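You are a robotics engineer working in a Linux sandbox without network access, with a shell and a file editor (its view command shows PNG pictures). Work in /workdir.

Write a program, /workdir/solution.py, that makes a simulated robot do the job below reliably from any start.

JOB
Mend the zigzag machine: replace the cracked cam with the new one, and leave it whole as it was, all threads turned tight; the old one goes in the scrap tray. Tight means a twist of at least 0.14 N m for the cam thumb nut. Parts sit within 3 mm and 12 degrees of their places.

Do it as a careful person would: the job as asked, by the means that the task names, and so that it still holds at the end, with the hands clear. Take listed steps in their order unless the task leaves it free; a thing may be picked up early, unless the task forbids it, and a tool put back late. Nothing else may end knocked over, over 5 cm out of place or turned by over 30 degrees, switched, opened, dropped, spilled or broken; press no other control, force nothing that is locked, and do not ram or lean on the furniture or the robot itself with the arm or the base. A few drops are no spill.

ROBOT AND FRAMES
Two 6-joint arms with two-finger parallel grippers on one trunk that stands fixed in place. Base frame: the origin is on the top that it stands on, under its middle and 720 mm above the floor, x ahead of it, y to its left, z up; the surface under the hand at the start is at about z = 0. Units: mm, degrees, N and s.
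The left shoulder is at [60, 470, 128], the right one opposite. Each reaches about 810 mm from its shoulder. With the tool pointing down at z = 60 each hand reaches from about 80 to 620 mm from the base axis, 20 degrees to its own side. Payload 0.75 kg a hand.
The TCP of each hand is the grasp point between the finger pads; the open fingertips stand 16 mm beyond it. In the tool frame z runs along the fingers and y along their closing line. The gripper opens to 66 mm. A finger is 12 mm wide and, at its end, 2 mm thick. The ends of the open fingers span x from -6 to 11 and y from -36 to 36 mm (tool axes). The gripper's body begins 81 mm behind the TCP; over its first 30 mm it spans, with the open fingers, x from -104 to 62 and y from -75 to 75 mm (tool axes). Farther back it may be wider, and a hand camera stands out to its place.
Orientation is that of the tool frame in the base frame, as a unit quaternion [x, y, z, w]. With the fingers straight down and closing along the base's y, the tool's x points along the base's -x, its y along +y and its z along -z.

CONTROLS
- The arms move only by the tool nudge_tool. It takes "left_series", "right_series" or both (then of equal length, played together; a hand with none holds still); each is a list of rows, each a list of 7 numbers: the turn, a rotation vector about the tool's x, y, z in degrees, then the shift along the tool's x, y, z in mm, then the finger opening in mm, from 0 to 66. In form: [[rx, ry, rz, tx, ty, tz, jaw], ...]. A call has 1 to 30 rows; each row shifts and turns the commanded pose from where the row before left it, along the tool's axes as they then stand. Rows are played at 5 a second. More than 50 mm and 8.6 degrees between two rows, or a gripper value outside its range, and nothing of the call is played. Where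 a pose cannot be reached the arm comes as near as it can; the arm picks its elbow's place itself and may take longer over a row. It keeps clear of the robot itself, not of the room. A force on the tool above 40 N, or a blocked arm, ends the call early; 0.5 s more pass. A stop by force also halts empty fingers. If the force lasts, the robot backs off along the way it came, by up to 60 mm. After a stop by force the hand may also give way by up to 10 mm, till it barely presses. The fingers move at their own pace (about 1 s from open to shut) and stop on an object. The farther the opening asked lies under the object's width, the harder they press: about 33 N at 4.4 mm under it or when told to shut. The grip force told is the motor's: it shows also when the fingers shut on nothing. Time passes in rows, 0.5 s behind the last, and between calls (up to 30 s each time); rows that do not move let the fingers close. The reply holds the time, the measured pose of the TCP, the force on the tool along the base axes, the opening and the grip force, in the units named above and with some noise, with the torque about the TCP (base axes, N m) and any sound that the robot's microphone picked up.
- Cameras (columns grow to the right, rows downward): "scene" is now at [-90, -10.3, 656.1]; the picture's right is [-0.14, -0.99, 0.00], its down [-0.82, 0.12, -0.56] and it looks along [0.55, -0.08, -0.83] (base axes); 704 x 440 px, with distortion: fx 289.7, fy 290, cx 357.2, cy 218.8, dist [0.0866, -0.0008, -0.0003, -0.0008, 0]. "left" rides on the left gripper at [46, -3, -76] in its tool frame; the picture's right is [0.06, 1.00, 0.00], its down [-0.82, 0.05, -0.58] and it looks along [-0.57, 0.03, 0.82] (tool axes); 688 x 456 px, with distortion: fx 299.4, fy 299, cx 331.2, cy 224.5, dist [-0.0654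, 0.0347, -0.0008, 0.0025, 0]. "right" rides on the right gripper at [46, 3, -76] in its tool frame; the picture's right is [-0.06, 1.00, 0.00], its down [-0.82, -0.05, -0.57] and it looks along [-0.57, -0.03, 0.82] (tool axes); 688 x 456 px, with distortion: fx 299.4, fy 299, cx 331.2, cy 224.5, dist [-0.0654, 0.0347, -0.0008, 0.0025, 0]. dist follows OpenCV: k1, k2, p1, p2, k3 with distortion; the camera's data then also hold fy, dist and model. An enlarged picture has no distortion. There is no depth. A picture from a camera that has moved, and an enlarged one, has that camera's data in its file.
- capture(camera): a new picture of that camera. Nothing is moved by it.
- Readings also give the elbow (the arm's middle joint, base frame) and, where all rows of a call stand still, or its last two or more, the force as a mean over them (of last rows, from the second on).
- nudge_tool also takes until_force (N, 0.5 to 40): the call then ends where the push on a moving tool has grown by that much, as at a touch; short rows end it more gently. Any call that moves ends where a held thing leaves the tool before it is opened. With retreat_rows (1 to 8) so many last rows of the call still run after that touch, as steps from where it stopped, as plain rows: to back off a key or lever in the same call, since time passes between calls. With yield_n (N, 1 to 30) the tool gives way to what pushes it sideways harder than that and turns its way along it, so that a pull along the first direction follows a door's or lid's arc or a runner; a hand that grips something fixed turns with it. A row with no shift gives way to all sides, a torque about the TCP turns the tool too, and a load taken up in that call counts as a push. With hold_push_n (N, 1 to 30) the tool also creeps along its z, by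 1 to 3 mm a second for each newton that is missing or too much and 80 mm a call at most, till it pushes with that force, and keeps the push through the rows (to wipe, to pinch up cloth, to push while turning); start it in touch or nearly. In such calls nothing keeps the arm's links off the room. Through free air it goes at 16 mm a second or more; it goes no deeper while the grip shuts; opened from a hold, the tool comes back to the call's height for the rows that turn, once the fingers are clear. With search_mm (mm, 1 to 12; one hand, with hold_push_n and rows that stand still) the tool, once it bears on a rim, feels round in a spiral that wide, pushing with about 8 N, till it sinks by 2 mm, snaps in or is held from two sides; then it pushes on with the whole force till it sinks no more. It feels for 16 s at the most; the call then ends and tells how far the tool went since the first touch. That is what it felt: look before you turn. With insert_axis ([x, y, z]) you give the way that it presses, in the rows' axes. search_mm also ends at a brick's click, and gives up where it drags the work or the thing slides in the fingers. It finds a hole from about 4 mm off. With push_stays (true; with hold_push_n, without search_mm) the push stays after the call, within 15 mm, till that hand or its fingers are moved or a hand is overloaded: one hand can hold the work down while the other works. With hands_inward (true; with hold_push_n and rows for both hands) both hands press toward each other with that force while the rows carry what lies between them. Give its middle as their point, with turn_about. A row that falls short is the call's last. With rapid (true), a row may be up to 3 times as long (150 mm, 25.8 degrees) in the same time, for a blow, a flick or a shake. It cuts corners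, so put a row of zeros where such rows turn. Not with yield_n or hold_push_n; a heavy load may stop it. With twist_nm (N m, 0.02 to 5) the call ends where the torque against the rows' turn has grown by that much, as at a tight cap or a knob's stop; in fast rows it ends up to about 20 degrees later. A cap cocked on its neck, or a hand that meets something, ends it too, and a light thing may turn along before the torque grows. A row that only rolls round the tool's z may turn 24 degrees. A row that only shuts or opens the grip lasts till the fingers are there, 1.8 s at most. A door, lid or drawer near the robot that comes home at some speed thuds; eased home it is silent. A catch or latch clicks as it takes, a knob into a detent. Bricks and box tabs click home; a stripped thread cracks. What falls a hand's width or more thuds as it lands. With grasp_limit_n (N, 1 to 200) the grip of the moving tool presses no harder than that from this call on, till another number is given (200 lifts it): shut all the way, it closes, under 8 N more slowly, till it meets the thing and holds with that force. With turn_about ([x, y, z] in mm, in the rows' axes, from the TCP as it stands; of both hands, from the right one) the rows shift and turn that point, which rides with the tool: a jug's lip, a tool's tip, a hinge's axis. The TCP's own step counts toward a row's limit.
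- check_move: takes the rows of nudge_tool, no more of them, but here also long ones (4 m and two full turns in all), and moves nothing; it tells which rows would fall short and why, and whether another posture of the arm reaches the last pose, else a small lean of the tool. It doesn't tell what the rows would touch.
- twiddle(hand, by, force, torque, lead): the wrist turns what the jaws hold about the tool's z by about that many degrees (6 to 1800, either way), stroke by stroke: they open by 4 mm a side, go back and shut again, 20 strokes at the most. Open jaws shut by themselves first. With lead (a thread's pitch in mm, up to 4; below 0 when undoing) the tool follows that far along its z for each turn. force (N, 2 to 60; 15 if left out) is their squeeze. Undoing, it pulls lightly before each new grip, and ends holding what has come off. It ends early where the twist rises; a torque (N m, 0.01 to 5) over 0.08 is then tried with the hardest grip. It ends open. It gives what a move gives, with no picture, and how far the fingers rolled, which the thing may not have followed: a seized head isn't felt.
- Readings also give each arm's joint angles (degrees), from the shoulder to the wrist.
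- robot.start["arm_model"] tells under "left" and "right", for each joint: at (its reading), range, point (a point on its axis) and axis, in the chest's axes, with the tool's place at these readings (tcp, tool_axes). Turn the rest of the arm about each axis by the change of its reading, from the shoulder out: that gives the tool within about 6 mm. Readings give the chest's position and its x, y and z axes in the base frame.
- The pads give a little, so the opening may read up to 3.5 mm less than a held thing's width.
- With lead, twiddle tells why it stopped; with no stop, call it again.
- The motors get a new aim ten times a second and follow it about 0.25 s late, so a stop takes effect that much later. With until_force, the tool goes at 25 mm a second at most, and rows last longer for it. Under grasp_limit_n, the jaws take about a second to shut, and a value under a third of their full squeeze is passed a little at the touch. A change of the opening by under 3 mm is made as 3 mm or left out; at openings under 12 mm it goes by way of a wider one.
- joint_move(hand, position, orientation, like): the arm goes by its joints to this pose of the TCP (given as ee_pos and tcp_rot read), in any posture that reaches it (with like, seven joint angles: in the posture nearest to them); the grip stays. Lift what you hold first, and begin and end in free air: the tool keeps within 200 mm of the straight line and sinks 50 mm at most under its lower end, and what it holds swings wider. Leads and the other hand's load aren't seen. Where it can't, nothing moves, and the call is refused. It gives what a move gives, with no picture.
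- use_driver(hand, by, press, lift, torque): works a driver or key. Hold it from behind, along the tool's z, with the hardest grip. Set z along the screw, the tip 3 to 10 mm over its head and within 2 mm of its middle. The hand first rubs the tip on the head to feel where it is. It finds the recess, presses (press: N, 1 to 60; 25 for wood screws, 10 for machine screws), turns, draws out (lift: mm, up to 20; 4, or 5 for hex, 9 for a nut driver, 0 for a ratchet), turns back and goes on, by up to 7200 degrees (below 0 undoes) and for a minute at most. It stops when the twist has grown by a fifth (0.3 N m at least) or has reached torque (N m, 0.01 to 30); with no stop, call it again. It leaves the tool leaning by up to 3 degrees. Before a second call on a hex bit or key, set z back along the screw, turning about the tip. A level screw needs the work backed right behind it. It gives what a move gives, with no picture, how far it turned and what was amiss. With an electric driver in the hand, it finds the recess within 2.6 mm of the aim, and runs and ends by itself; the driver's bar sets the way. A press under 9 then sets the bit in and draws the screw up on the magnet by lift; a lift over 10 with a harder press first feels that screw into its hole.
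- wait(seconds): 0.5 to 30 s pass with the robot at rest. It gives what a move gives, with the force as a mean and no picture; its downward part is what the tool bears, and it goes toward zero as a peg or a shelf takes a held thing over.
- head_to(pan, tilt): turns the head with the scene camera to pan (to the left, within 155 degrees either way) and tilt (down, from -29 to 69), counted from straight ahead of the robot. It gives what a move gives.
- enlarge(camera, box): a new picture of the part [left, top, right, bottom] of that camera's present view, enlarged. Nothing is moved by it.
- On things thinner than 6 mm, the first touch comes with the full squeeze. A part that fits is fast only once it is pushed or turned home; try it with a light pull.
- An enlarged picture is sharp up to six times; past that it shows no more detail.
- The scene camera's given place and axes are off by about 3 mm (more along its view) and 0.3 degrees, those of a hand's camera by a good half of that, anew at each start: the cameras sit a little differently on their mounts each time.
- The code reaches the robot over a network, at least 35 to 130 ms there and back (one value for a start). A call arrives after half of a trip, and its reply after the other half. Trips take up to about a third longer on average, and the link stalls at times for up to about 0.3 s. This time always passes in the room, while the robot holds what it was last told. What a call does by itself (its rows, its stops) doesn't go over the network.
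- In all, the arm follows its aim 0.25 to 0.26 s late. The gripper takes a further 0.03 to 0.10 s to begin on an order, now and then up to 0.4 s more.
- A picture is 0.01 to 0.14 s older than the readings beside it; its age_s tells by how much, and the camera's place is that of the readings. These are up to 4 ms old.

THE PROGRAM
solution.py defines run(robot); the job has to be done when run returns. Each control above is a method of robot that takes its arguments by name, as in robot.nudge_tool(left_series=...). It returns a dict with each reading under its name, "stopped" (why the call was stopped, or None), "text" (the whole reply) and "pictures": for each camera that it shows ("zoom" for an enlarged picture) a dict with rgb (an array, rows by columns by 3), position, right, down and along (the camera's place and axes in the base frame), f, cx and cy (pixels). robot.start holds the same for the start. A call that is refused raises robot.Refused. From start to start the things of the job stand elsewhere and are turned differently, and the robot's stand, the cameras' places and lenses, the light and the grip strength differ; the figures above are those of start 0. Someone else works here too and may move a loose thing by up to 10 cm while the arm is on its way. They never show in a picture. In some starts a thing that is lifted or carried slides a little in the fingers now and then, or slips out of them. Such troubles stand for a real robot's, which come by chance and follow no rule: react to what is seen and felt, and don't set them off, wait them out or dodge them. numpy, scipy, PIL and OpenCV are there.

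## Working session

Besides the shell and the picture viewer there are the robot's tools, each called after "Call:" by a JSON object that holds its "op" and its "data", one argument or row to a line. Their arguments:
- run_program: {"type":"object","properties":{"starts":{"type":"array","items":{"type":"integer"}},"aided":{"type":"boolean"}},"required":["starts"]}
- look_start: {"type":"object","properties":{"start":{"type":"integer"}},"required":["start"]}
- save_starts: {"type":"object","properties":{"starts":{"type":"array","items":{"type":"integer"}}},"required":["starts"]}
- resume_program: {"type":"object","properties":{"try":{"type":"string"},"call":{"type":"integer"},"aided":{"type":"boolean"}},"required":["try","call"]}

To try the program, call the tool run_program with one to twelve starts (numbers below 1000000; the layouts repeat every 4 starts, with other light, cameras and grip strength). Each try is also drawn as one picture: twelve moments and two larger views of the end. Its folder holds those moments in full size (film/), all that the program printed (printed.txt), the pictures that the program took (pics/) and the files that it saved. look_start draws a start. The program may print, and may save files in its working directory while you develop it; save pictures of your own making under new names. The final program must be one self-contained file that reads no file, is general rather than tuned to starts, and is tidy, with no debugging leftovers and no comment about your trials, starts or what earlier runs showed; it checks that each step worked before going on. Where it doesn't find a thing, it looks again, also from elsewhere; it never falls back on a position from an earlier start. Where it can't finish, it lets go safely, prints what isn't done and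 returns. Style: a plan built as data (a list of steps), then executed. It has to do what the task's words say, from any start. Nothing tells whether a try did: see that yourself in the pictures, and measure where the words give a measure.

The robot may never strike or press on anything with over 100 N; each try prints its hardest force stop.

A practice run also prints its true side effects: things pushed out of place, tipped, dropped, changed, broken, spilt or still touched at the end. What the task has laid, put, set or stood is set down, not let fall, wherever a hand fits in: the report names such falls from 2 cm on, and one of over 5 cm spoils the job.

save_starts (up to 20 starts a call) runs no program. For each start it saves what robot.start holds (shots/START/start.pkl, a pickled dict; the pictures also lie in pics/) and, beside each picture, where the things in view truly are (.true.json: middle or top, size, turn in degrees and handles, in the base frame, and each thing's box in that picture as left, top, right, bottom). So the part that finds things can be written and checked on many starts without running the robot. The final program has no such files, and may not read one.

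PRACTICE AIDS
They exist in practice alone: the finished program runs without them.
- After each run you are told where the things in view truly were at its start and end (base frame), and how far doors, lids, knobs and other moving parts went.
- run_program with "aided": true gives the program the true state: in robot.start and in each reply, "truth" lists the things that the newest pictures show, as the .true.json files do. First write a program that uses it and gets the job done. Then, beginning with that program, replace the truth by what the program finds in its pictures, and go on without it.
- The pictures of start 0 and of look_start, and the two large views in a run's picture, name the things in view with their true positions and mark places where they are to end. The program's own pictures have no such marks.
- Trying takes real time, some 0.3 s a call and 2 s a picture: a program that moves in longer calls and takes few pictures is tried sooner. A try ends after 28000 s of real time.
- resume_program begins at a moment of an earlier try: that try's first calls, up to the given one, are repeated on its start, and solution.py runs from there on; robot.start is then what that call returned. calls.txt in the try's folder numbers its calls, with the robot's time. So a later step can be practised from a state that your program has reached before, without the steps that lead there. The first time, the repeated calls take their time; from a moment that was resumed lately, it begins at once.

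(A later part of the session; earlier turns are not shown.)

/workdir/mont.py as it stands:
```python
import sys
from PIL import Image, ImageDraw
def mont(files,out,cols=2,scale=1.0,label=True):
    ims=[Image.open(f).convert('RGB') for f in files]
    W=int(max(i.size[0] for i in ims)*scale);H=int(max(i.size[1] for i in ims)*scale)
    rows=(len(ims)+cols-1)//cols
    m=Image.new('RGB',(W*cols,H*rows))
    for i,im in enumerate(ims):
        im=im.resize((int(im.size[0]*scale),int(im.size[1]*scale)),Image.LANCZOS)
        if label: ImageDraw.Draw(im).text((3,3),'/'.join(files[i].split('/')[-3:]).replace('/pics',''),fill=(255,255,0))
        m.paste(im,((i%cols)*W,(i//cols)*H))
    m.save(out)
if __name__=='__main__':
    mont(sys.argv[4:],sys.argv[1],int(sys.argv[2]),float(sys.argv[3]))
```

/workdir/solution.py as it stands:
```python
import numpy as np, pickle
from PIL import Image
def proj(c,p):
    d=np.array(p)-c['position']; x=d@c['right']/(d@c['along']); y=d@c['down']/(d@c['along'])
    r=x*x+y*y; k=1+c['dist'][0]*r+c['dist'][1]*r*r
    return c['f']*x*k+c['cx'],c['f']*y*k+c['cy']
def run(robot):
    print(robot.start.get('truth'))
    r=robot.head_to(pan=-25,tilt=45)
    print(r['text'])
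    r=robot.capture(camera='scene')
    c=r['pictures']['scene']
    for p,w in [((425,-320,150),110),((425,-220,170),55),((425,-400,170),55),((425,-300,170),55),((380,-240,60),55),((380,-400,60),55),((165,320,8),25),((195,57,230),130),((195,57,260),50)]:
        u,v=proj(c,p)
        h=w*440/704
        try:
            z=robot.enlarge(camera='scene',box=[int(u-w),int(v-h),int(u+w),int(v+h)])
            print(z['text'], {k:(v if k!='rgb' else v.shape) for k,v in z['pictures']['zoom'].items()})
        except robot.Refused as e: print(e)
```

View /workdir/pics/m.png

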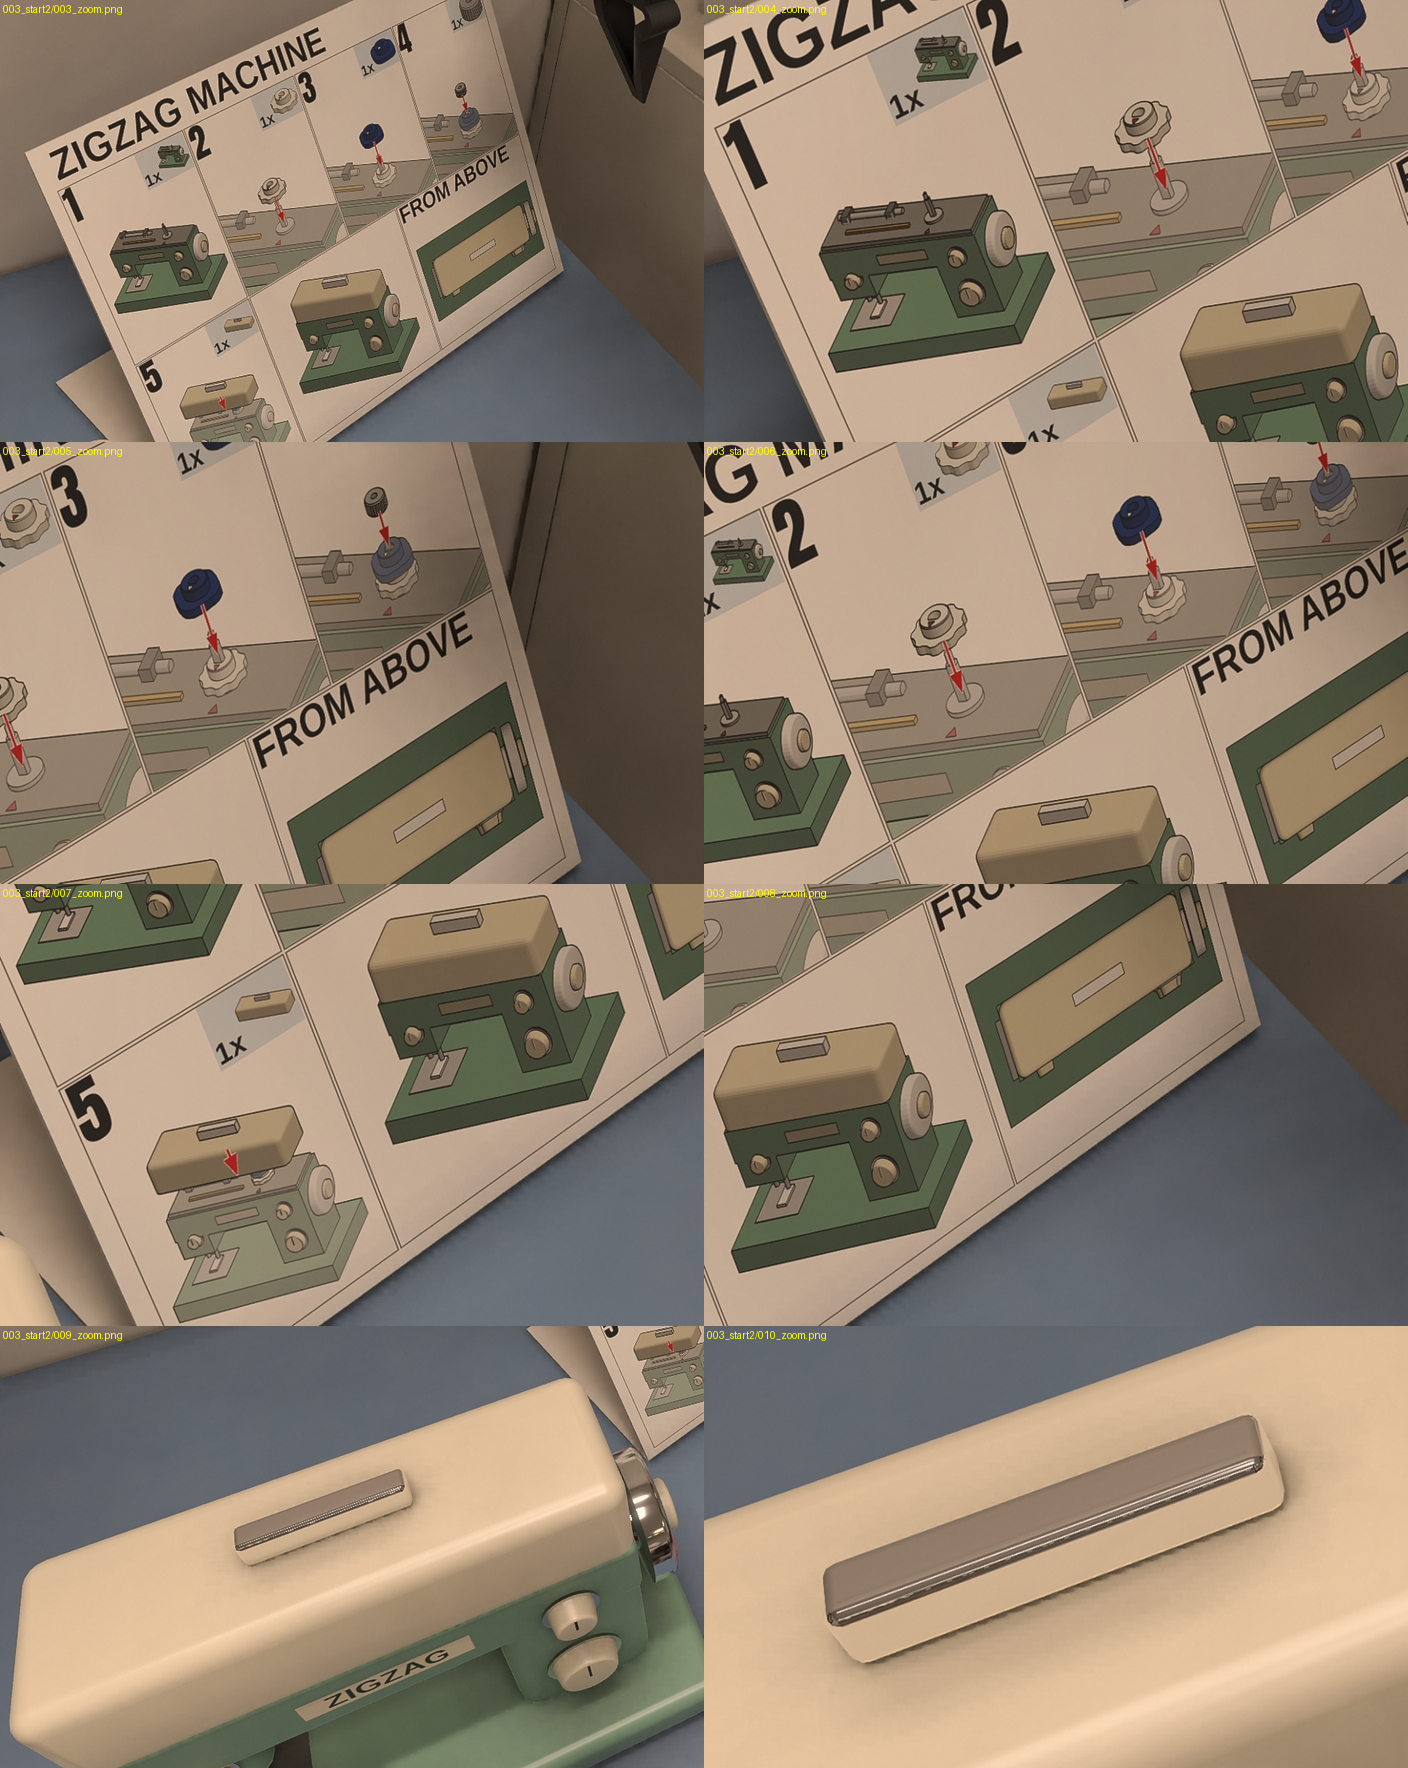

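```bash
mkdir -p /workdir/dev; cd /workdir; cat > dev/base0.py <<'EOF'
import numpy as np, pickle, cv2
from scipy.spatial.transform import Rotation as Rot
np.set_printoptions(precision=2,suppress=True,linewidth=200)
LOG=[]
def down(az,lean=0.0):
    """tool pointing down, its -x toward azimuth az, leaning outward by lean"""
    R0=np.array([[-1,0,0],[0,1,0],[0,0,-1.]])
    return Rot.from_euler('z',az,degrees=True).as_matrix()@Rot.from_euler('y',-lean,degrees=True).as_matrix()@R0
class Rig:
    def __init__(s,robot):
        s.r=robot; s.st=dict(robot.start); s.cmd={h:s.pose(h) for h in('left','right')}; s.jaw={h:s.st[h+'_opening'] for h in s.cmd}
        LOG.append(('start',{},robot.start))
    def pose(s,h):
        return np.array(s.st[h+'_ee_pos'],float),Rot.from_quat(s.st[h+'_tcp_rot']).as_matrix()
    def call(s,name,**k):
        r=getattr(s.r,name)(**k); s.st.update(r); LOG.append((name,k,r)); return r
    def show(s,h,tag=''):
        p,R=s.pose(h); cp,cR=s.cmd[h]
        print(f"{len(LOG)-1:3d} {tag:10s} t={s.st['clock']:.1f} {h[0]} p={p} dp={p-cp} dR={Rot.from_matrix(R@cR.T).as_rotvec(degrees=True)} F={np.array(s.st[h+'_contact_force'])} T={np.array(s.st[h+'_torque'])} o={s.st[h+'_opening']} g={s.st[h+'_grasp_force']} stop={s.st['stopped']} pics={list(LOG[-1][2].get('pictures',{}))}")
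    def rows(s,h,p,R,jaw,step=30,astep=8):
        p0,R0=s.cmd[h]; p=np.array(p,float)
        rv=Rot.from_matrix(R0.T@R).as_rotvec(degrees=True)
        n=int(max(1,np.ceil(np.linalg.norm(p-p0)/step),np.ceil(np.linalg.norm(rv)/astep)))
        out=[];Rc=R0
        for i in range(n):
            out.append([*map(float,rv/n),*map(float,Rc.T@(p-p0)/n),float(jaw)])
            Rc=Rc@Rot.from_rotvec(rv/n,degrees=True).as_matrix()
        return out
    def move(s,h,p,R=None,jaw=None,step=30,astep=8,still=0,tag='move',**k):
        if R is None:R=s.cmd[h][1]
        if jaw is None: jaw=s.jaw[h]
        rows=s.rows(h,p,R,jaw,step,astep)+[[0,0,0,0,0,0,float(jaw)]]*still
        for i in range(0,len(rows),30):
            r=s.call('nudge_tool',**{h+'_series':rows[i:i+30]},**k)
        s.cmd[h]=(np.array(p,float),R); s.jaw[h]=jaw
        s.show(h,tag); return r
    def save(s):
        def strip(r):
            r=dict(r); r['pictures']={k:{a:b for a,b in v.items() if a!='rgb'} for k,v in r.get('pictures',{}).items()}; return r
        pickle.dump([(n,k,strip(r)) for n,k,r in LOG],open('log.pkl','wb'))
def proj(c,p):
    d=np.array(p)-c['position']; x=d@c['right']/(d@c['along']); y=d@c['down']/(d@c['along'])
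    r=x*x+y*y; D=c.get('dist',[0,0]); k=1+D[0]*r+D[1]*r*r
    return c['f']*x*k+c['cx'],c['f']*y*k+c['cy']
def zoom(g,cam,c,p,w):
    u,v=proj(c,p); H,W=c['rgb'].shape[:2]; h=w*H/W
    u=np.clip(u,w,W-w); v=np.clip(v,h,H-h)
    return g.call('enlarge',camera=cam,box=[int(u-w),int(v-h),int(u+w),int(v+h)])['pictures']['zoom']
EOF
cat > dev/t1.py <<'EOF'
def run(robot):
    g=Rig(robot)
    try:
        g.call('head_to',pan=5,tilt=55)
        r=g.move('left',[220,300,330],down(-45,10))
        print(r['text'])
        g.move('left',[220,300,330],tag='zero')
        g.move('left',[220,300,330],tag='zero',still=3)
        g.move('left',[195,100,330],down(-90,20))
        g.move('left',[195,57,310],down(-90,20))
        g.move('left',[195,57,310],tag='zero',still=3)
        c=g.call('capture',camera='left')['pictures']['left']
        c=g.call('capture',camera='scene')['pictures']['scene']
        zoom(g,'scene',c,[195,57,300],100)
        for i in range(3):
            g.move('left',g.cmd['left'][0]+[2,0,0],tag='+2x')
        for i in range(3):
            g.move('left',g.cmd['left'][0]+[-2,0,0],tag='-2x')
        for i in range(3):
            g.move('left',g.cmd['left'][0]+[0,2,0],tag='+2y')
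        for i in range(3):
            g.move('left',g.cmd['left'][0]+[0,-2,0],tag='-2y')
        for i in range(4):
            g.move('left',g.cmd['left'][0]+[0,0,2],tag='+2z')
        for i in range(4):
            g.move('left',g.cmd['left'][0]+[0,0,-2],tag='-2z')
        r=g.call('check_move',left_series=[[0,0,0,0,0,-100,66]]); print(r)
    finally: g.save()
EOF
cat dev/base0.py dev/t1.py > solution.py
```

```text
(no output)
```

Call:
{"op": "run_program", "data": {
  "starts": [0],
  "aided": true
}}

```text
start 0: the program ran to its end; ended at 25 s after 31 calls; force stops 0; side effects: none; picture: runs/004_start0/film.png
truly, at the start (base frame, mm): new cam middle [165.0, 320.0, 8.0], turned -65.0 degrees; top cover middle [195.0, 57.0, 230.0], turned -90.0 degrees; scrap tray top [145.0, -260.0, 4.0], turned -90.0 degrees; leaflet middle [411.0, -307.0, 133.0], turned -86.0 degrees; fabric bolt middle [360.0, -800.0, 203.0], turned -91.0 degrees; scrap tray middle [145.0, -260.0, 13.0], turned -90.0 degrees
truly, at the end (base frame, mm): new cam middle [165.0, 320.0, 8.0], turned -65.0 degrees; top cover middle [195.0, 57.0, 230.0], turned -90.0 degrees; scrap tray top [145.0, -260.0, 4.0], turned -90.0 degrees; zigzag machine middle [195.0, 55.0, 122.0], turned -90.0 degrees; leaflet middle [411.0, -307.0, 133.0], turned -86.0 degrees; fabric bolt middle [360.0, -800.0, 203.0], turned -91.0 degrees; scrap tray middle [145.0, -260.0, 13.0], turned -90.0 degrees
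1 stop=None pics=[]
 22 -2y        t=19.0 l p=[196.7  59.  301.9] dp=[ 1.7  2.  -8.1] dR=[ 1.61 -0.32  0.06] F=[-1.7  7.1 -6.3] T=[-0.15  0.02 -0.09] o=65.9 g=0.1 stop=None pics=[]
 23 +2z        t=19.7 l p=[196.4  58.9 305.5] dp=[ 1.4  1.9 -6.5] dR=[ 1.37 -0.4   0.07] F=[-3.4  9.6 -7.4] T=[-0.1   0.01 -0.1 ] o=65.9 g=0.1 stop=None pics=[]
 24 +2z        t=20.5 l p=[196.8  58.9 308. ] dp=[ 1.8  1.9 -6. ] dR=[ 1.53 -0.43 -0.09] F=[-4.5  9.4 -7. ] T=[-0.13 -0.04 -0.06] o=65.9 g=0.1 stop=None pics=[]
 25 +2z        t=21.2 l p=[196.6  58.4 309.4] dp=[ 1.6  1.4 -6.6] dR=[ 1.53 -0.4   0.07] F=[-1.9  9.6 -6.6] T=[-0.13 -0.03 -0.14] o=65.9 g=0.1 stop=None pics=[]
 26 +2z        t=22.0 l p=[196.8  58.3 312. ] dp=[ 1.8  1.3 -6. ] dR=[ 1.37 -0.4   0.07] F=[-3.4 10.7 -6.7] T=[-0.12  0.   -0.1 ] o=65.9 g=0.0 stop=None pics=[]
 27 -2z        t=22.8 l p=[196.9  57.9 312.1] dp=[ 1.9  0.9 -3.9] dR=[ 1.28 -0.33 -0.02] F=[-0.5  5.6 -2.8] T=[ 0.07  0.12 -0.13] o=65.9 g=0.1 stop=None pics=[]
 28 -2z        t=23.5 l p=[197.1  56.7 312.4] dp=[ 2.1 -0.3 -1.6] dR=[ 1.02 -0.56  0.1 ] F=[0.8 0.6 3.8] T=[ 0.11  0.13 -0.08] o=65.9 g=0.0 stop=None pics=[]
 29 -2z        t=24.3 l p=[197.3  56.5 309.4] dp=[ 2.3 -0.5 -2.6] dR=[ 1.12 -0.49  0.  ] F=[ 2.3 -2.9  3.7] T=[ 0.1   0.07 -0.04] o=65.9 g=0.0 stop=None pics=[]
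 30 -2z        t=25.0 l p=[197.6  56.  305.8] dp=[ 2.6 -1.  -4.2] dR=[ 1.2  -0.38  0.15] F=[ 3.3 -5.2  4.6] T=[ 0.08  0.09 -0.08] o=65.9 g=0.2 stop=None pics=[]
{'stopped': None, 'text': 'every row is in reach', 'every row is in reach': '', 'truth': [{'name': 'new cam', 'centre': [165.0, 320.0, 8.0], 'size': [45.0, 45.0, 16.0], 'yaw': -65.0, 'tilt': 0, 'foot_top_z': [0.0, 16.0]}, {'name': 'top cover', 'centre': [195.0, 57.0, 230.0], 'size': [285.0, 90.0, 80.0], 'yaw': -90.0, 'tilt': 0, 'foot_top_z': [190.0, 270.0]}, {'name': 'scrap tray', 'top': [145.0, -260.0, 4.0], 'size': [108.0, 88.0], 'yaw': -90.0}, {'name': 'zigzag machine', 'centre': [195.0, 55.0, 122.0], 'size': [350.0, 170.0, 243.0], 'yaw': -90.0, 'tilt': 0, 'foot_top_z': [0.0, 243.0]}, {'name': 'leaflet', 'centre': [411.0, -307.0, 133.0], 'size': [420.0, 193.0, 265.0], 'yaw': -86.0, 'tilt': 0, 'foot_top_z': [0.0, 265.0]}, {'name': 'fabric bolt', 'centre': [360.0, -800.0, 203.0], 'size': [190.0, 300.0, 45.0], 'yaw': -91.0, 'tilt': 0, 'foot_top_z': [180.0, 225.0]}, {'name': 'scrap tray', 'centre': [145.0, -260.0, 13.0], 'size': [120.0, 100.0, 25.0], 'yaw': -90.0, 'tilt': 0, 'foot_top_z': [0.0, 25.0]}], 'pictures': {}}
```

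```bash
cd /workdir; d=$(ls -d runs/* | tail -1); ls $d $d/pics; cat $d/printed.txt
```

```text
runs/004_start0:
calls.txt
film
film.png
log.pkl
pics
printed.txt
solution.py

runs/004_start0/pics:
000_left.json
000_left.png
000_right.json
000_right.png
000_scene.json
000_scene.png
009_left.json
009_left.png
010_scene.json
010_scene.png
011_zoom.json
011_zoom.png
  2 move       t=3.3 l p=[220.9 301.2 330.4] dp=[0.9 1.2 0.4] dR=[ 0.45 -0.48  0.22] F=[ 2.8 -0.9  3.6] T=[ 0.01  0.12 -0.04] o=65.9 g=0.1 stop=None pics=[]
clock: 3.3
left_ee_pos: [220.9, 301.2, 330.4]
left_tcp_rot: [0.38, 0.921, -0.028, 0.083]
left_contact_force: [2.8, -0.9, 3.6]
left_torque: [0.01, 0.12, -0.04]
left_opening: 65.9
left_grasp_force: 0.1
left_joint angles: [47.3, -26.9, 0.0, 96.5, -1.0, 100.4, 2.1]
left_elbow: [4.1, 531.0, 423.0]
right_ee_pos: [300.2, -469.2, 324.2]
right_tcp_rot: [0.0, 1.0, -0.001, -0.008]
right_contact_force: [1.1, -0.8, -0.4]
right_torque: [0.04, 0.09, 0.07]
right_opening: 65.9
right_grasp_force: 0.1
right_joint angles: [0.3, -19.1, 0.0, 91.0, -0.1, 109.0, 0.2]
right_elbow: [18.0, -470.1, 431.0]
left joints allow a turn about the tool's z of: [170.0, -170.0]
chest position: [-0.0, 0.2, 127.9]
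chest axes: [[1.0, 0.0, 0.0], [0.0, 1.0, 0.0], [0.0, 0.0, 1.0]]
head pan, tilt: [5.0, 55.0]
  3 zero       t=4.0 l p=[220.9 301.3 330.3] dp=[0.9 1.3 0.3] dR=[ 0.45 -0.48  0.22] F=[ 0.3 -0.4  0.8] T=[-0.1  -0.02  0.01] o=65.9 g=0.1 stop=None pics=[]
  4 zero       t=5.4 l p=[220.8 301.3 330.3] dp=[0.8 1.3 0.3] dR=[ 0.45 -0.48  0.22] F=[1.1 0.1 2. ] T=[-0.11  0.01  0.01] o=65.9 g=0.1 stop=None pics=[]
  5 move       t=7.4 l p=[196.4 103.9 324.9] dp=[ 1.4  3.9 -5.1] dR=[ 1.44 -0.38  0.64] F=[-3.2  7.3 -6.6] T=[-0.05 -0.07  0.14] o=65.9 g=0.0 stop=None pics=[]
  6 move       t=8.3 l p=[196.1  61.  303.4] dp=[ 1.1  4.  -6.6] dR=[ 1.69 -0.27 -0.12] F=[-1.9  9.5 -6. ] T=[ 0.07  0.06 -0.16] o=65.9 g=0.0 stop=None pics=[]
  7 zero       t=9.7 l p=[196.3  60.3 304. ] dp=[ 1.3  3.3 -6. ] dR=[ 1.61 -0.32  0.06] F=[-1.7  8.8 -4.8] T=[ 0.1   0.1  -0.12] o=65.9 g=0.0 stop=None pics=[]
 11 +2x        t=10.6 l p=[196.7  59.  304.4] dp=[-0.3  2.  -5.6] dR=[ 1.53 -0.43 -0.09] F=[-2.4  7.4 -5.1] T=[ 0.01  0.03 -0.01] o=65.9 g=0.0 stop=None pics=[]
 12 +2x        t=11.4 l p=[196.8  58.5 303.5] dp=[-2.2  1.5 -6.5] dR=[ 1.53 -0.43 -0.09] F=[-4.1  9.2 -6.7] T=[ 0.03 -0.01  0.08] o=65.9 g=0.0 stop=None pics=[]
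 13 +2x        t=12.1 l p=[198.   57.9 304.3] dp=[-3.   0.9 -5.7] dR=[ 1.53 -0.43 -0.09] F=[-5.1  8.5 -6.6] T=[-0.07 -0.07  0.15] o=65.9 g=0.0 stop=None pics=[]
 14 -2x        t=12.9 l p=[198.4  58.1 304.6] dp=[-0.6  1.1 -5.4] dR=[ 1.53 -0.43 -0.09] F=[-2.5  4.7 -3.5] T=[ 0.1  -0.02  0.09] o=65.9 g=0.0 stop=None pics=[]
 15 -2x        t=13.7 l p=[198.4  58.  304.6] dp=[ 1.4  1.  -5.4] dR=[ 1.53 -0.43 -0.09] F=[-0.9  3.2 -0.9] T=[ 0.1   0.05 -0.09] o=65.9 g=0.1 stop=None pics=[]
 16 -2x        t=14.4 l p=[198.3  57.7 304.6] dp=[ 3.3  0.7 -5.4] dR=[ 1.45 -0.32  0.06] F=[ 0.4 -0.7 -1. ] T=[ 0.11  0.07 -0.13] o=65.9 g=0.1 stop=None pics=[]
 17 +2y        t=15.2 l p=[198.3  57.6 304.3] dp=[ 3.3 -1.4 -5.7] dR=[ 1.45 -0.32  0.06] F=[ 3.7 -6.4  5. ] T=[ 0.07  0.07 -0.07] o=65.9 g=0.0 stop=None pics=[]
 18 +2y        t=15.9 l p=[198.   58.1 300.8] dp=[ 3.  -2.9 -9.2] dR=[ 1.77 -0.32  0.06] F=[ 4.9 -9.5  5.7] T=[ 0.07  0.04 -0.05] o=65.9 g=0.1 stop=None pics=[]
 19 +2y        t=16.7 l p=[197.3  59.2 300.2] dp=[ 2.3 -3.8 -9.8] dR=[ 1.77 -0.16  0.03] F=[  4.6 -10.    4.9] T=[ 0.05  0.01 -0.07] o=65.9 g=0.0 stop=None pics=[]
 20 -2y        t=17.4 l p=[197.3  59.3 300.3] dp=[ 2.3 -1.7 -9.7] dR=[ 1.77 -0.16  0.03] F=[ 2.5 -4.6  0. ] T=[ 0.01  0.03 -0.11] o=65.9 g=0.0 stop=None pics=[]
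 21 -2y        t=18.2 l p=[197.1  59.2 300.4] dp=[ 2.1  0.2 -9.6] dR=[ 1.77 -0.16  0.03] F=[ 0.1  5.5 -4.9] T=[-0.13  0.   -0.11] o=65.9 g=0.1 stop=None pics=[]
 22 -2y        t=19.0 l p=[196.7  59.  301.9] dp=[ 1.7  2.  -8.1] dR=[ 1.61 -0.32  0.06] F=[-1.7  7.1 -6.3] T=[-0.15  0.02 -0.09] o=65.9 g=0.1 stop=None pics=[]
 23 +2z        t=19.7 l p=[196.4  58.9 305.5] dp=[ 1.4  1.9 -6.5] dR=[ 1.37 -0.4   0.07] F=[-3.4  9.6 -7.4] T=[-0.1   0.01 -0.1 ] o=65.9 g=0.1 stop=None pics=[]
 24 +2z        t=20.5 l p=[196.8  58.9 308. ] dp=[ 1.8  1.9 -6. ] dR=[ 1.53 -0.43 -0.09] F=[-4.5  9.4 -7. ] T=[-0.13 -0.04 -0.06] o=65.9 g=0.1 stop=None pics=[]
 25 +2z        t=21.2 l p=[196.6  58.4 309.4] dp=[ 1.6  1.4 -6.6] dR=[ 1.53 -0.4   0.07] F=[-1.9  9.6 -6.6] T=[-0.13 -0.03 -0.14] o=65.9 g=0.1 stop=None pics=[]
 26 +2z        t=22.0 l p=[196.8  58.3 312. ] dp=[ 1.8  1.3 -6. ] dR=[ 1.37 -0.4   0.07] F=[-3.4 10.7 -6.7] T=[-0.12  0.   -0.1 ] o=65.9 g=0.0 stop=None pics=[]
 27 -2z        t=22.8 l p=[196.9  57.9 312.1] dp=[ 1.9  0.9 -3.9] dR=[ 1.28 -0.33 -0.02] F=[-0.5  5.6 -2.8] T=[ 0.07  0.12 -0.13] o=65.9 g=0.1 stop=None pics=[]
 28 -2z        t=23.5 l p=[197.1  56.7 312.4] dp=[ 2.1 -0.3 -1.6] dR=[ 1.02 -0.56  0.1 ] F=[0.8 0.6 3.8] T=[ 0.11  0.13 -0.08] o=65.9 g=0.0 stop=None pics=[]
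 29 -2z        t=24.3 l p=[197.3  56.5 309.4] dp=[ 2.3 -0.5 -2.6] dR=[ 1.12 -0.49  0.  ] F=[ 2.3 -2.9  3.7] T=[ 0.1   0.07 -0.04] o=65.9 g=0.0 stop=None pics=[]
 30 -2z        t=25.0 l p=[197.6  56.  305.8] dp=[ 2.6 -1.  -4.2] dR=[ 1.2  -0.38  0.15] F=[ 3.3 -5.2  4.6] T=[ 0.08  0.09 -0.08] o=65.9 g=0.2 stop=None pics=[]
{'stopped': None, 'text': 'every row is in reach', 'every row is in reach': '', 'truth': [{'name': 'new cam', 'centre': [165.0, 320.0, 8.0], 'size': [45.0, 45.0, 16.0], 'yaw': -65.0, 'tilt': 0, 'foot_top_z': [0.0, 16.0]}, {'name': 'top cover', 'centre': [195.0, 57.0, 230.0], 'size': [285.0, 90.0, 80.0], 'yaw': -90.0, 'tilt': 0, 'foot_top_z': [190.0, 270.0]}, {'name': 'scrap tray', 'top': [145.0, -260.0, 4.0], 'size': [108.0, 88.0], 'yaw': -90.0}, {'name': 'zigzag machine', 'centre': [195.0, 55.0, 122.0], 'size': [350.0, 170.0, 243.0], 'yaw': -90.0, 'tilt': 0, 'foot_top_z': [0.0, 243.0]}, {'name': 'leaflet', 'centre': [411.0, -307.0, 133.0], 'size': [420.0, 193.0, 265.0], 'yaw': -86.0, 'tilt': 0, 'foot_top_z': [0.0, 265.0]}, {'name': 'fabric bolt', 'centre': [360.0, -800.0, 203.0], 'size': [190.0, 300.0, 45.0], 'yaw': -91.0, 'tilt': 0, 'foot_top_z': [180.0, 225.0]}, {'name': 'scrap tray', 'centre': [145.0, -260.0, 13.0], 'size': [120.0, 100.0, 25.0], 'yaw': -90.0, 'tilt': 0, 'foot_top_z': [0.0, 25.0]}], 'pictures': {}}
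```

```bash
cd /workdir; d=runs/004_start0; python3 mont.py pics/m.png 2 1 $d/pics/009_left.png $d/pics/010_scene.png $d/pics/011_zoom.png; cat $d/pics/009_left.json; cat $d/calls.txt | head -5
```

```text
{"position": [193.2, 128.4, 361.1], "right": [0.9982, 0.0571, -0.0132], "down": [0.0446, -0.592, 0.8047], "along": [0.0382, -0.8039, -0.5936], "f": 299.4, "cx": 331.2, "cy": 224.5, "fy": 299.0, "dist": [-0.0654, 0.0347, -0.0008, 0.0025, 0], "model": "radial", "age_s": 0.037}1 1.2 s head_to
2 3.3 s nudge_tool
3 4.0 s nudge_tool
4 5.4 s nudge_tool
5 7.4 s nudge_tool
```

View /workdir/pics/m.png

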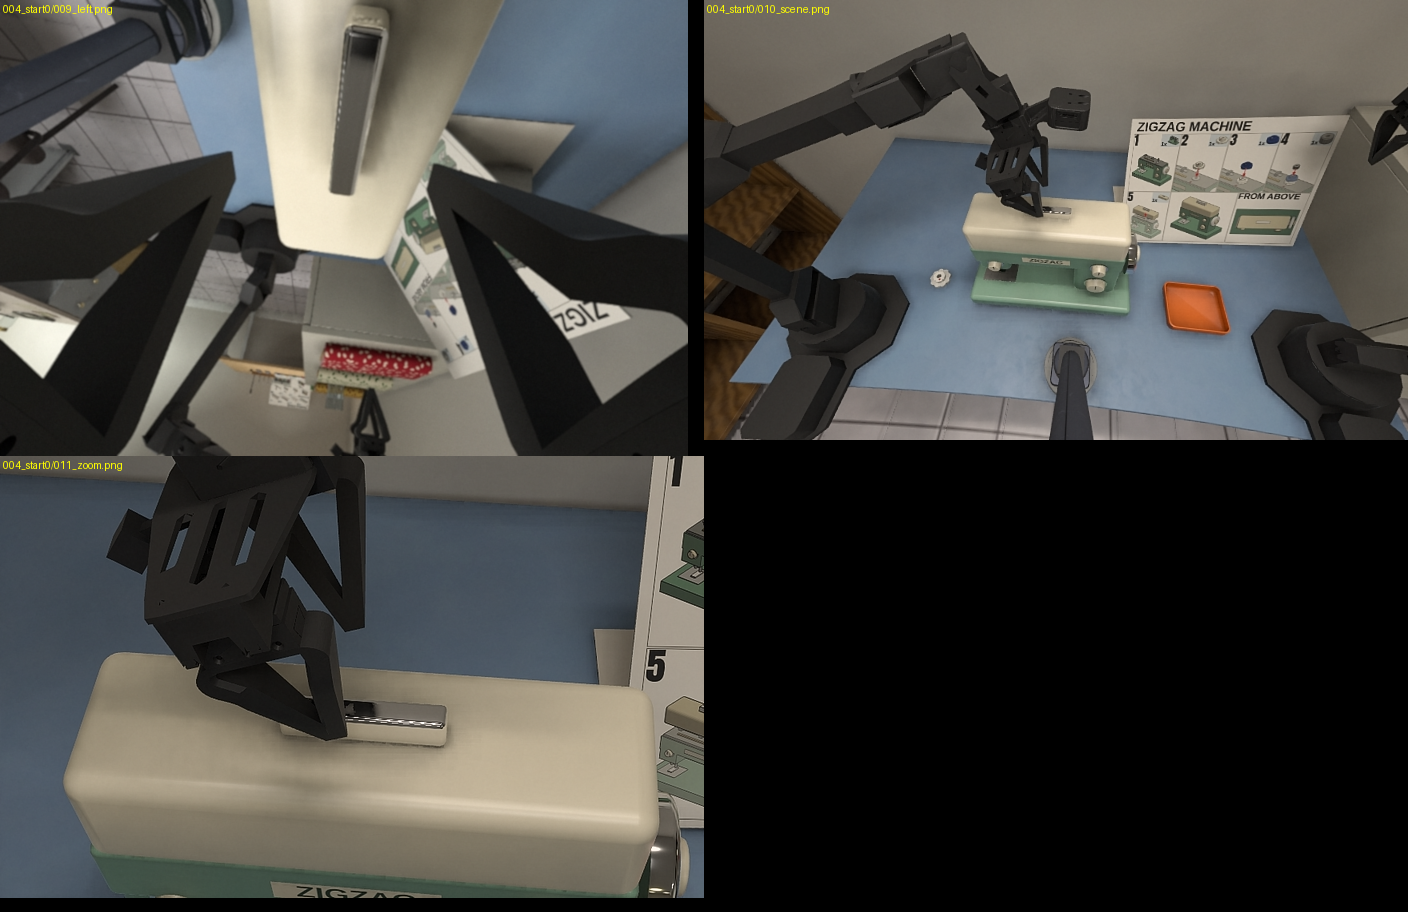

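```bash
cd /workdir; cat > dev/t2.py <<'EOF'
def settle(g,h,p,R,n=3,**k):
    g.move(h,p,R,**k)
    for i in range(n):
        q,Q=g.pose(h)
        g.move(h,g.cmd[h][0]+(np.array(p)-q)*0.7,Rot.from_rotvec(Rot.from_matrix(R@Q.T).as_rotvec()*0.7).as_matrix()@g.cmd[h][1],tag='fix')
def run(robot):
    g=Rig(robot)
    try:
        g.call('head_to',pan=5,tilt=55)
        g.move('left',[220,300,330],down(-45,10))
        R=down(-90,10)
        settle(g,'left',[195,60,300],R,jaw=45)
        c=g.call('capture',camera='left')['pictures']['left']
        g.move('left',g.cmd['left'][0]+[0,0,-20],step=5)
        g.move('left',g.cmd['left'][0]+[0,0,-12],step=3,until_force=12)
        c=g.call('capture',camera='left')['pictures']['left']
        c=g.call('capture',camera='scene')['pictures']['scene']
        zoom(g,'scene',c,[195,57,280],50)
        g.move('left',g.cmd['left'][0],jaw=0,still=5)
        c=g.call('capture',camera='left')['pictures']['left']
        g.move('left',g.cmd['left'][0]+[0,0,40],step=5)
        c=g.call('capture',camera='scene')['pictures']['scene']
        zoom(g,'scene',c,[195,57,280],120)
        g.move('left',g.cmd['left'][0]+[0,0,50],step=8)
        c=g.call('capture',camera='scene')['pictures']['scene']
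        zoom(g,'scene',c,[195,57,280],120)
        print([t for t in g.st['truth'] if 'cover' in t['name']])
        g.move('left',[250,230,365],step=15)
        g.move('left',[390,260,350],step=15)
        g.move('left',[390,260,110],step=15)
        print([t for t in g.st['truth'] if 'cover' in t['name']])
        g.move('left',[390,260,70],step=3,until_force=10)
        g.move('left',g.cmd['left'][0],jaw=45,still=4)
        g.move('left',[390,280,200],step=15)
        c=g.call('capture',camera='scene')['pictures']['scene']
        for t in g.st['truth']: print(t)
        zoom(g,'scene',c,[195,57,200],110)
        zoom(g,'scene',c,[195,10,220],40)
        zoom(g,'scene',c,[165,320,10],25)
    finally: g.save()
EOF
cat dev/base0.py dev/t2.py > solution.py
```

```text
(no output)
```

Call:
{"op": "run_program", "data": {
  "starts": [0],
  "aided": true
}}

```text
start 0: the program ran to its end; ended at 35 s after 30 calls; force stops 0; side effects: none; picture: runs/005_start0/film.png
truly, at the start (base frame, mm): new cam middle [165.0, 320.0, 8.0], turned -65.0 degrees; top cover middle [195.0, 57.0, 230.0], turned -90.0 degrees; scrap tray top [145.0, -260.0, 4.0], turned -90.0 degrees; leaflet middle [411.0, -307.0, 133.0], turned -86.0 degrees; fabric bolt middle [360.0, -800.0, 203.0], turned -91.0 degrees; scrap tray middle [145.0, -260.0, 13.0], turned -90.0 degrees
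truly, at the end (base frame, mm): new cam middle [165.0, 320.0, 8.0], turned -65.0 degrees; scallop cam middle [195.0, 5.0, 225.0], turned -90.0 degrees; top cover middle [402.0, 255.0, 40.0], turned -85.0 degrees; cam thumb nut middle [195.0, 5.0, 239.0], turned -90.0 degrees; cracked cam middle [195.0, 5.0, 209.0], turned -90.0 degrees; scrap tray top [145.0, -260.0, 4.0], turned -90.0 degrees; leaflet middle [411.0, -307.0, 133.0], turned -86.0 degrees; zigzag machine middle [195.0, 55.0, 122.0], turned -90.0 degrees; fabric bolt middle [360.0, -800.0, 203.0], turned -91.0 degrees; scrap tray middle [145.0, -260.0, 13.0], turned -90.0 degrees
 90.0, 80.0], 'yaw': -92.0, 'tilt': 4, 'foot_top_z': [278.0, 365.0]}]
 21 move       t=20.6 l p=[252.3 226.5 359.3] dp=[ 2.3 -3.5 -5.7] dR=[ 1.22 -0.15  0.16] F=[ 5.3 -6.9  4.2] T=[ 0.04 -0.12  0.17] o=13.7 g=33.2 stop=None pics=[]
 22 move       t=23.1 l p=[388.4 260.  345.4] dp=[-1.6  0.  -4.6] dR=[1.06 0.51 0.26] F=[-10.4   5.  -11.8] T=[ 0.07 -0.11  0.2 ] o=13.7 g=33.0 stop=None pics=[]
 23 move       t=26.9 l p=[390.7 261.9 110.1] dp=[0.7 1.9 0.1] dR=[ 0.64 -0.23  0.09] F=[0.  0.2 0.7] T=[0.14 0.03 0.06] o=13.7 g=32.9 stop=None pics=[]
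[{'name': 'top cover', 'centre': [390.0, 253.0, 76.0], 'size': [285.0, 90.0, 80.0], 'yaw': -86.0, 'tilt': 4, 'foot_top_z': [24.0, 127.0]}]
 24 move       t=30.2 l p=[391.5 261.1  76.5] dp=[1.5 1.1 6.5] dR=[ 0.08 -0.81 -0.01] F=[-0.4  0.6  9.5] T=[ 0.32 -0.08  0.1 ] o=13.7 g=33.6 stop=None pics=[]
 25 move       t=32.2 l p=[390.6 259.7  75.1] dp=[ 0.6 -0.3  5.1] dR=[ 0.08 -0.49 -0.04] F=[-1.6  0.9  8.5] T=[-0.07 -0.14  0.08] o=44.1 g=0.1 stop=None pics=[]
 26 move       t=34.6 l p=[387.2 278.7 190.2] dp=[-2.8 -1.3 -9.8] dR=[ 1.13  1.17 -0.54] F=[ 0.9 -1.  -4.7] T=[-0.14 -0.08 -0.1 ] o=44.5 g=0.1 stop=None pics=[]
{'name': 'new cam', 'centre': [165.0, 320.0, 8.0], 'size': [45.0, 45.0, 16.0], 'yaw': -65.0, 'tilt': 0, 'foot_top_z': [0.0, 16.0]}
{'name': 'scallop cam', 'centre': [195.0, 5.0, 225.0], 'size': [45.0, 45.0, 16.0], 'yaw': -90.0, 'tilt': 0, 'foot_top_z': [217.0, 233.0]}
{'name': 'top cover', 'centre': [402.0, 255.0, 40.0], 'size': [285.0, 90.0, 80.0], 'yaw': -85.0, 'tilt': 0, 'foot_top_z': [0.0, 80.0]}
{'name': 'cam thumb nut', 'centre': [195.0, 5.0, 239.0], 'size': [22.0, 22.0, 12.0], 'yaw': -90.0, 'tilt': 0, 'foot_top_z': [233.0, 245.0]}
{'name': 'cracked cam', 'centre': [195.0, 5.0, 209.0], 'size': [45.0, 45.0, 16.0], 'yaw': -90.0, 'tilt': 0, 'foot_top_z': [201.0, 217.0]}
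{'name': 'scrap tray', 'top': [145.0, -260.0, 4.0], 'size': [108.0, 88.0], 'yaw': -90.0}
{'name': 'leaflet', 'centre': [411.0, -307.0, 133.0], 'size': [420.0, 193.0, 265.0], 'yaw': -86.0, 'tilt': 0, 'foot_top_z': [0.0, 265.0]}
{'name': 'zigzag machine', 'centre': [195.0, 55.0, 122.0], 'size': [350.0, 170.0, 243.0], 'yaw': -90.0, 'tilt': 0, 'foot_top_z': [0.0, 243.0]}
{'name': 'fabric bolt', 'centre': [360.0, -800.0, 203.0], 'size': [190.0, 300.0, 45.0], 'yaw': -91.0, 'tilt': 0, 'foot_top_z': [180.0, 225.0]}
{'name': 'scrap tray', 'centre': [145.0, -260.0, 13.0], 'size': [120.0, 100.0, 25.0], 'yaw': -90.0, 'tilt': 0, 'foot_top_z': [0.0, 25.0]}
```

```bash
cd /workdir; d=$(ls -d runs/* | tail -1); head -22 $d/printed.txt | cut -c1-220; python3 mont.py pics/m.png 2 1 $(ls $d/pics/*.png | grep -v 000_ | grep -v scene)
```

```text
  2 move       t=3.3 l p=[220.9 301.2 330.4] dp=[0.9 1.2 0.4] dR=[ 0.45 -0.48  0.22] F=[ 2.8 -0.9  3.6] T=[ 0.01  0.12 -0.04] o=65.9 g=0.1 stop=None pics=[]
  3 move       t=5.6 l p=[196.5  61.2 294.7] dp=[ 1.5  1.2 -5.3] dR=[ 1.08 -0.43  0.69] F=[-3.  10.4 -7.1] T=[-0.02 -0.09  0.11] o=44.9 g=0.1 stop=None pics=[]
  4 fix        t=6.4 l p=[196.   59.9 298.3] dp=[ 2.05  0.74 -5.41] dR=[ 1.51 -0.59  0.83] F=[-2.7 10.2 -7.3] T=[-0.04 -0.12  0.15] o=44.9 g=0.1 stop=None pics=[]
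  5 fix        t=7.2 l p=[194.7  57.4 299.1] dp=[ 1.45 -1.83 -5.8 ] dR=[ 1.38 -0.55  0.32] F=[ 0.6 -1.3  1.7] T=[ 0.12 -0.01  0.11] o=44.9 g=0.0 stop=None pics=[]
  6 fix        t=7.9 l p=[194.   57.1 296.9] dp=[ 0.54 -3.95 -8.63] dR=[ 1.54 -0.34 -0.14] F=[  2.7 -11.1   5.5] T=[ 0.14 -0.03  0.01] o=44.9 g=0.0 stop=None pics=[]
  8 move       t=9.3 l p=[194.   58.1 276.3] dp=[ 0.54 -2.95 -9.23] dR=[ 1.78 -0.23  0.17] F=[  3.9 -11.8   5.8] T=[ 0.14 -0.04  0.13] o=44.9 g=0.0 stop=None pics=[]
  9 move       t=10.7 l p=[194.3  57.7 264.4] dp=[ 0.84 -3.35 -9.13] dR=[ 1.78 -0.23  0.17] F=[  3.4 -12.7   5.9] T=[ 0.15 -0.03  0.13] o=44.9 g=0.1 stop=None pics=[]
 13 move       t=13.2 l p=[199.9  58.4 263.6] dp=[ 6.44 -2.65 -9.93] dR=[ 1.38 -0.95  0.24] F=[ 4.2 -6.2 -0.6] T=[ 0.01 -0.14 -0.15] o=14.4 g=32.9 stop=None pics=[]
 15 move       t=15.4 l p=[195.7  62.9 305.5] dp=[ 2.24  1.85 -8.03] dR=[ 1.62 -0.57  0.04] F=[ -3.8  11.2 -10.2] T=[-0.04 -0.15 -0.06] o=13.7 g=32.5 stop=None pics=[]
 18 move       t=17.5 l p=[195.7  60.8 355.2] dp=[ 2.24 -0.25 -8.33] dR=[ 1.54 -0.65  0.05] F=[ -4.2  12.9 -13.1] T=[-0.02 -0.19 -0.01] o=13.7 g=33.0 stop=None pics=[]
[{'name': 'top cover', 'centre': [189.0, 63.0, 322.0], 'size': [285.0, 90.0, 80.0], 'yaw': -92.0, 'tilt': 4, 'foot_top_z': [278.0, 365.0]}]
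 21 move       t=20.6 l p=[252.3 226.5 359.3] dp=[ 2.3 -3.5 -5.7] dR=[ 1.22 -0.15  0.16] F=[ 5.3 -6.9  4.2] T=[ 0.04 -0.12  0.17] o=13.7 g=33.2 stop=None pics=[]
 22 move       t=23.1 l p=[388.4 260.  345.4] dp=[-1.6  0.  -4.6] dR=[1.06 0.51 0.26] F=[-10.4   5.  -11.8] T=[ 0.07 -0.11  0.2 ] o=13.7 g=33.0 stop=None pics=[]
 23 move       t=26.9 l p=[390.7 261.9 110.1] dp=[0.7 1.9 0.1] dR=[ 0.64 -0.23  0.09] F=[0.  0.2 0.7] T=[0.14 0.03 0.06] o=13.7 g=32.9 stop=None pics=[]
[{'name': 'top cover', 'centre': [390.0, 253.0, 76.0], 'size': [285.0, 90.0, 80.0], 'yaw': -86.0, 'tilt': 4, 'foot_top_z': [24.0, 127.0]}]
 24 move       t=30.2 l p=[391.5 261.1  76.5] dp=[1.5 1.1 6.5] dR=[ 0.08 -0.81 -0.01] F=[-0.4  0.6  9.5] T=[ 0.32 -0.08  0.1 ] o=13.7 g=33.6 stop=None pics=[]
 25 move       t=32.2 l p=[390.6 259.7  75.1] dp=[ 0.6 -0.3  5.1] dR=[ 0.08 -0.49 -0.04] F=[-1.6  0.9  8.5] T=[-0.07 -0.14  0.08] o=44.1 g=0.1 stop=None pics=[]
 26 move       t=34.6 l p=[387.2 278.7 190.2] dp=[-2.8 -1.3 -9.8] dR=[ 1.13  1.17 -0.54] F=[ 0.9 -1.  -4.7] T=[-0.14 -0.08 -0.1 ] o=44.5 g=0.1 stop=None pics=[]
{'name': 'new cam', 'centre': [165.0, 320.0, 8.0], 'size': [45.0, 45.0, 16.0], 'yaw': -65.0, 'tilt': 0, 'foot_top_z': [0.0, 16.0]}
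{'name': 'scallop cam', 'centre': [195.0, 5.0, 225.0], 'size': [45.0, 45.0, 16.0], 'yaw': -90.0, 'tilt': 0, 'foot_top_z': [217.0, 233.0]}
{'name': 'top cover', 'centre': [402.0, 255.0, 40.0], 'size': [285.0, 90.0, 80.0], 'yaw': -85.0, 'tilt': 0, 'foot_top_z': [0.0, 80.0]}
{'name': 'cam thumb nut', 'centre': [195.0, 5.0, 239.0], 'size': [22.0, 22.0, 12.0], 'yaw': -90.0, 'tilt': 0, 'foot_top_z': [233.0, 245.0]}
```

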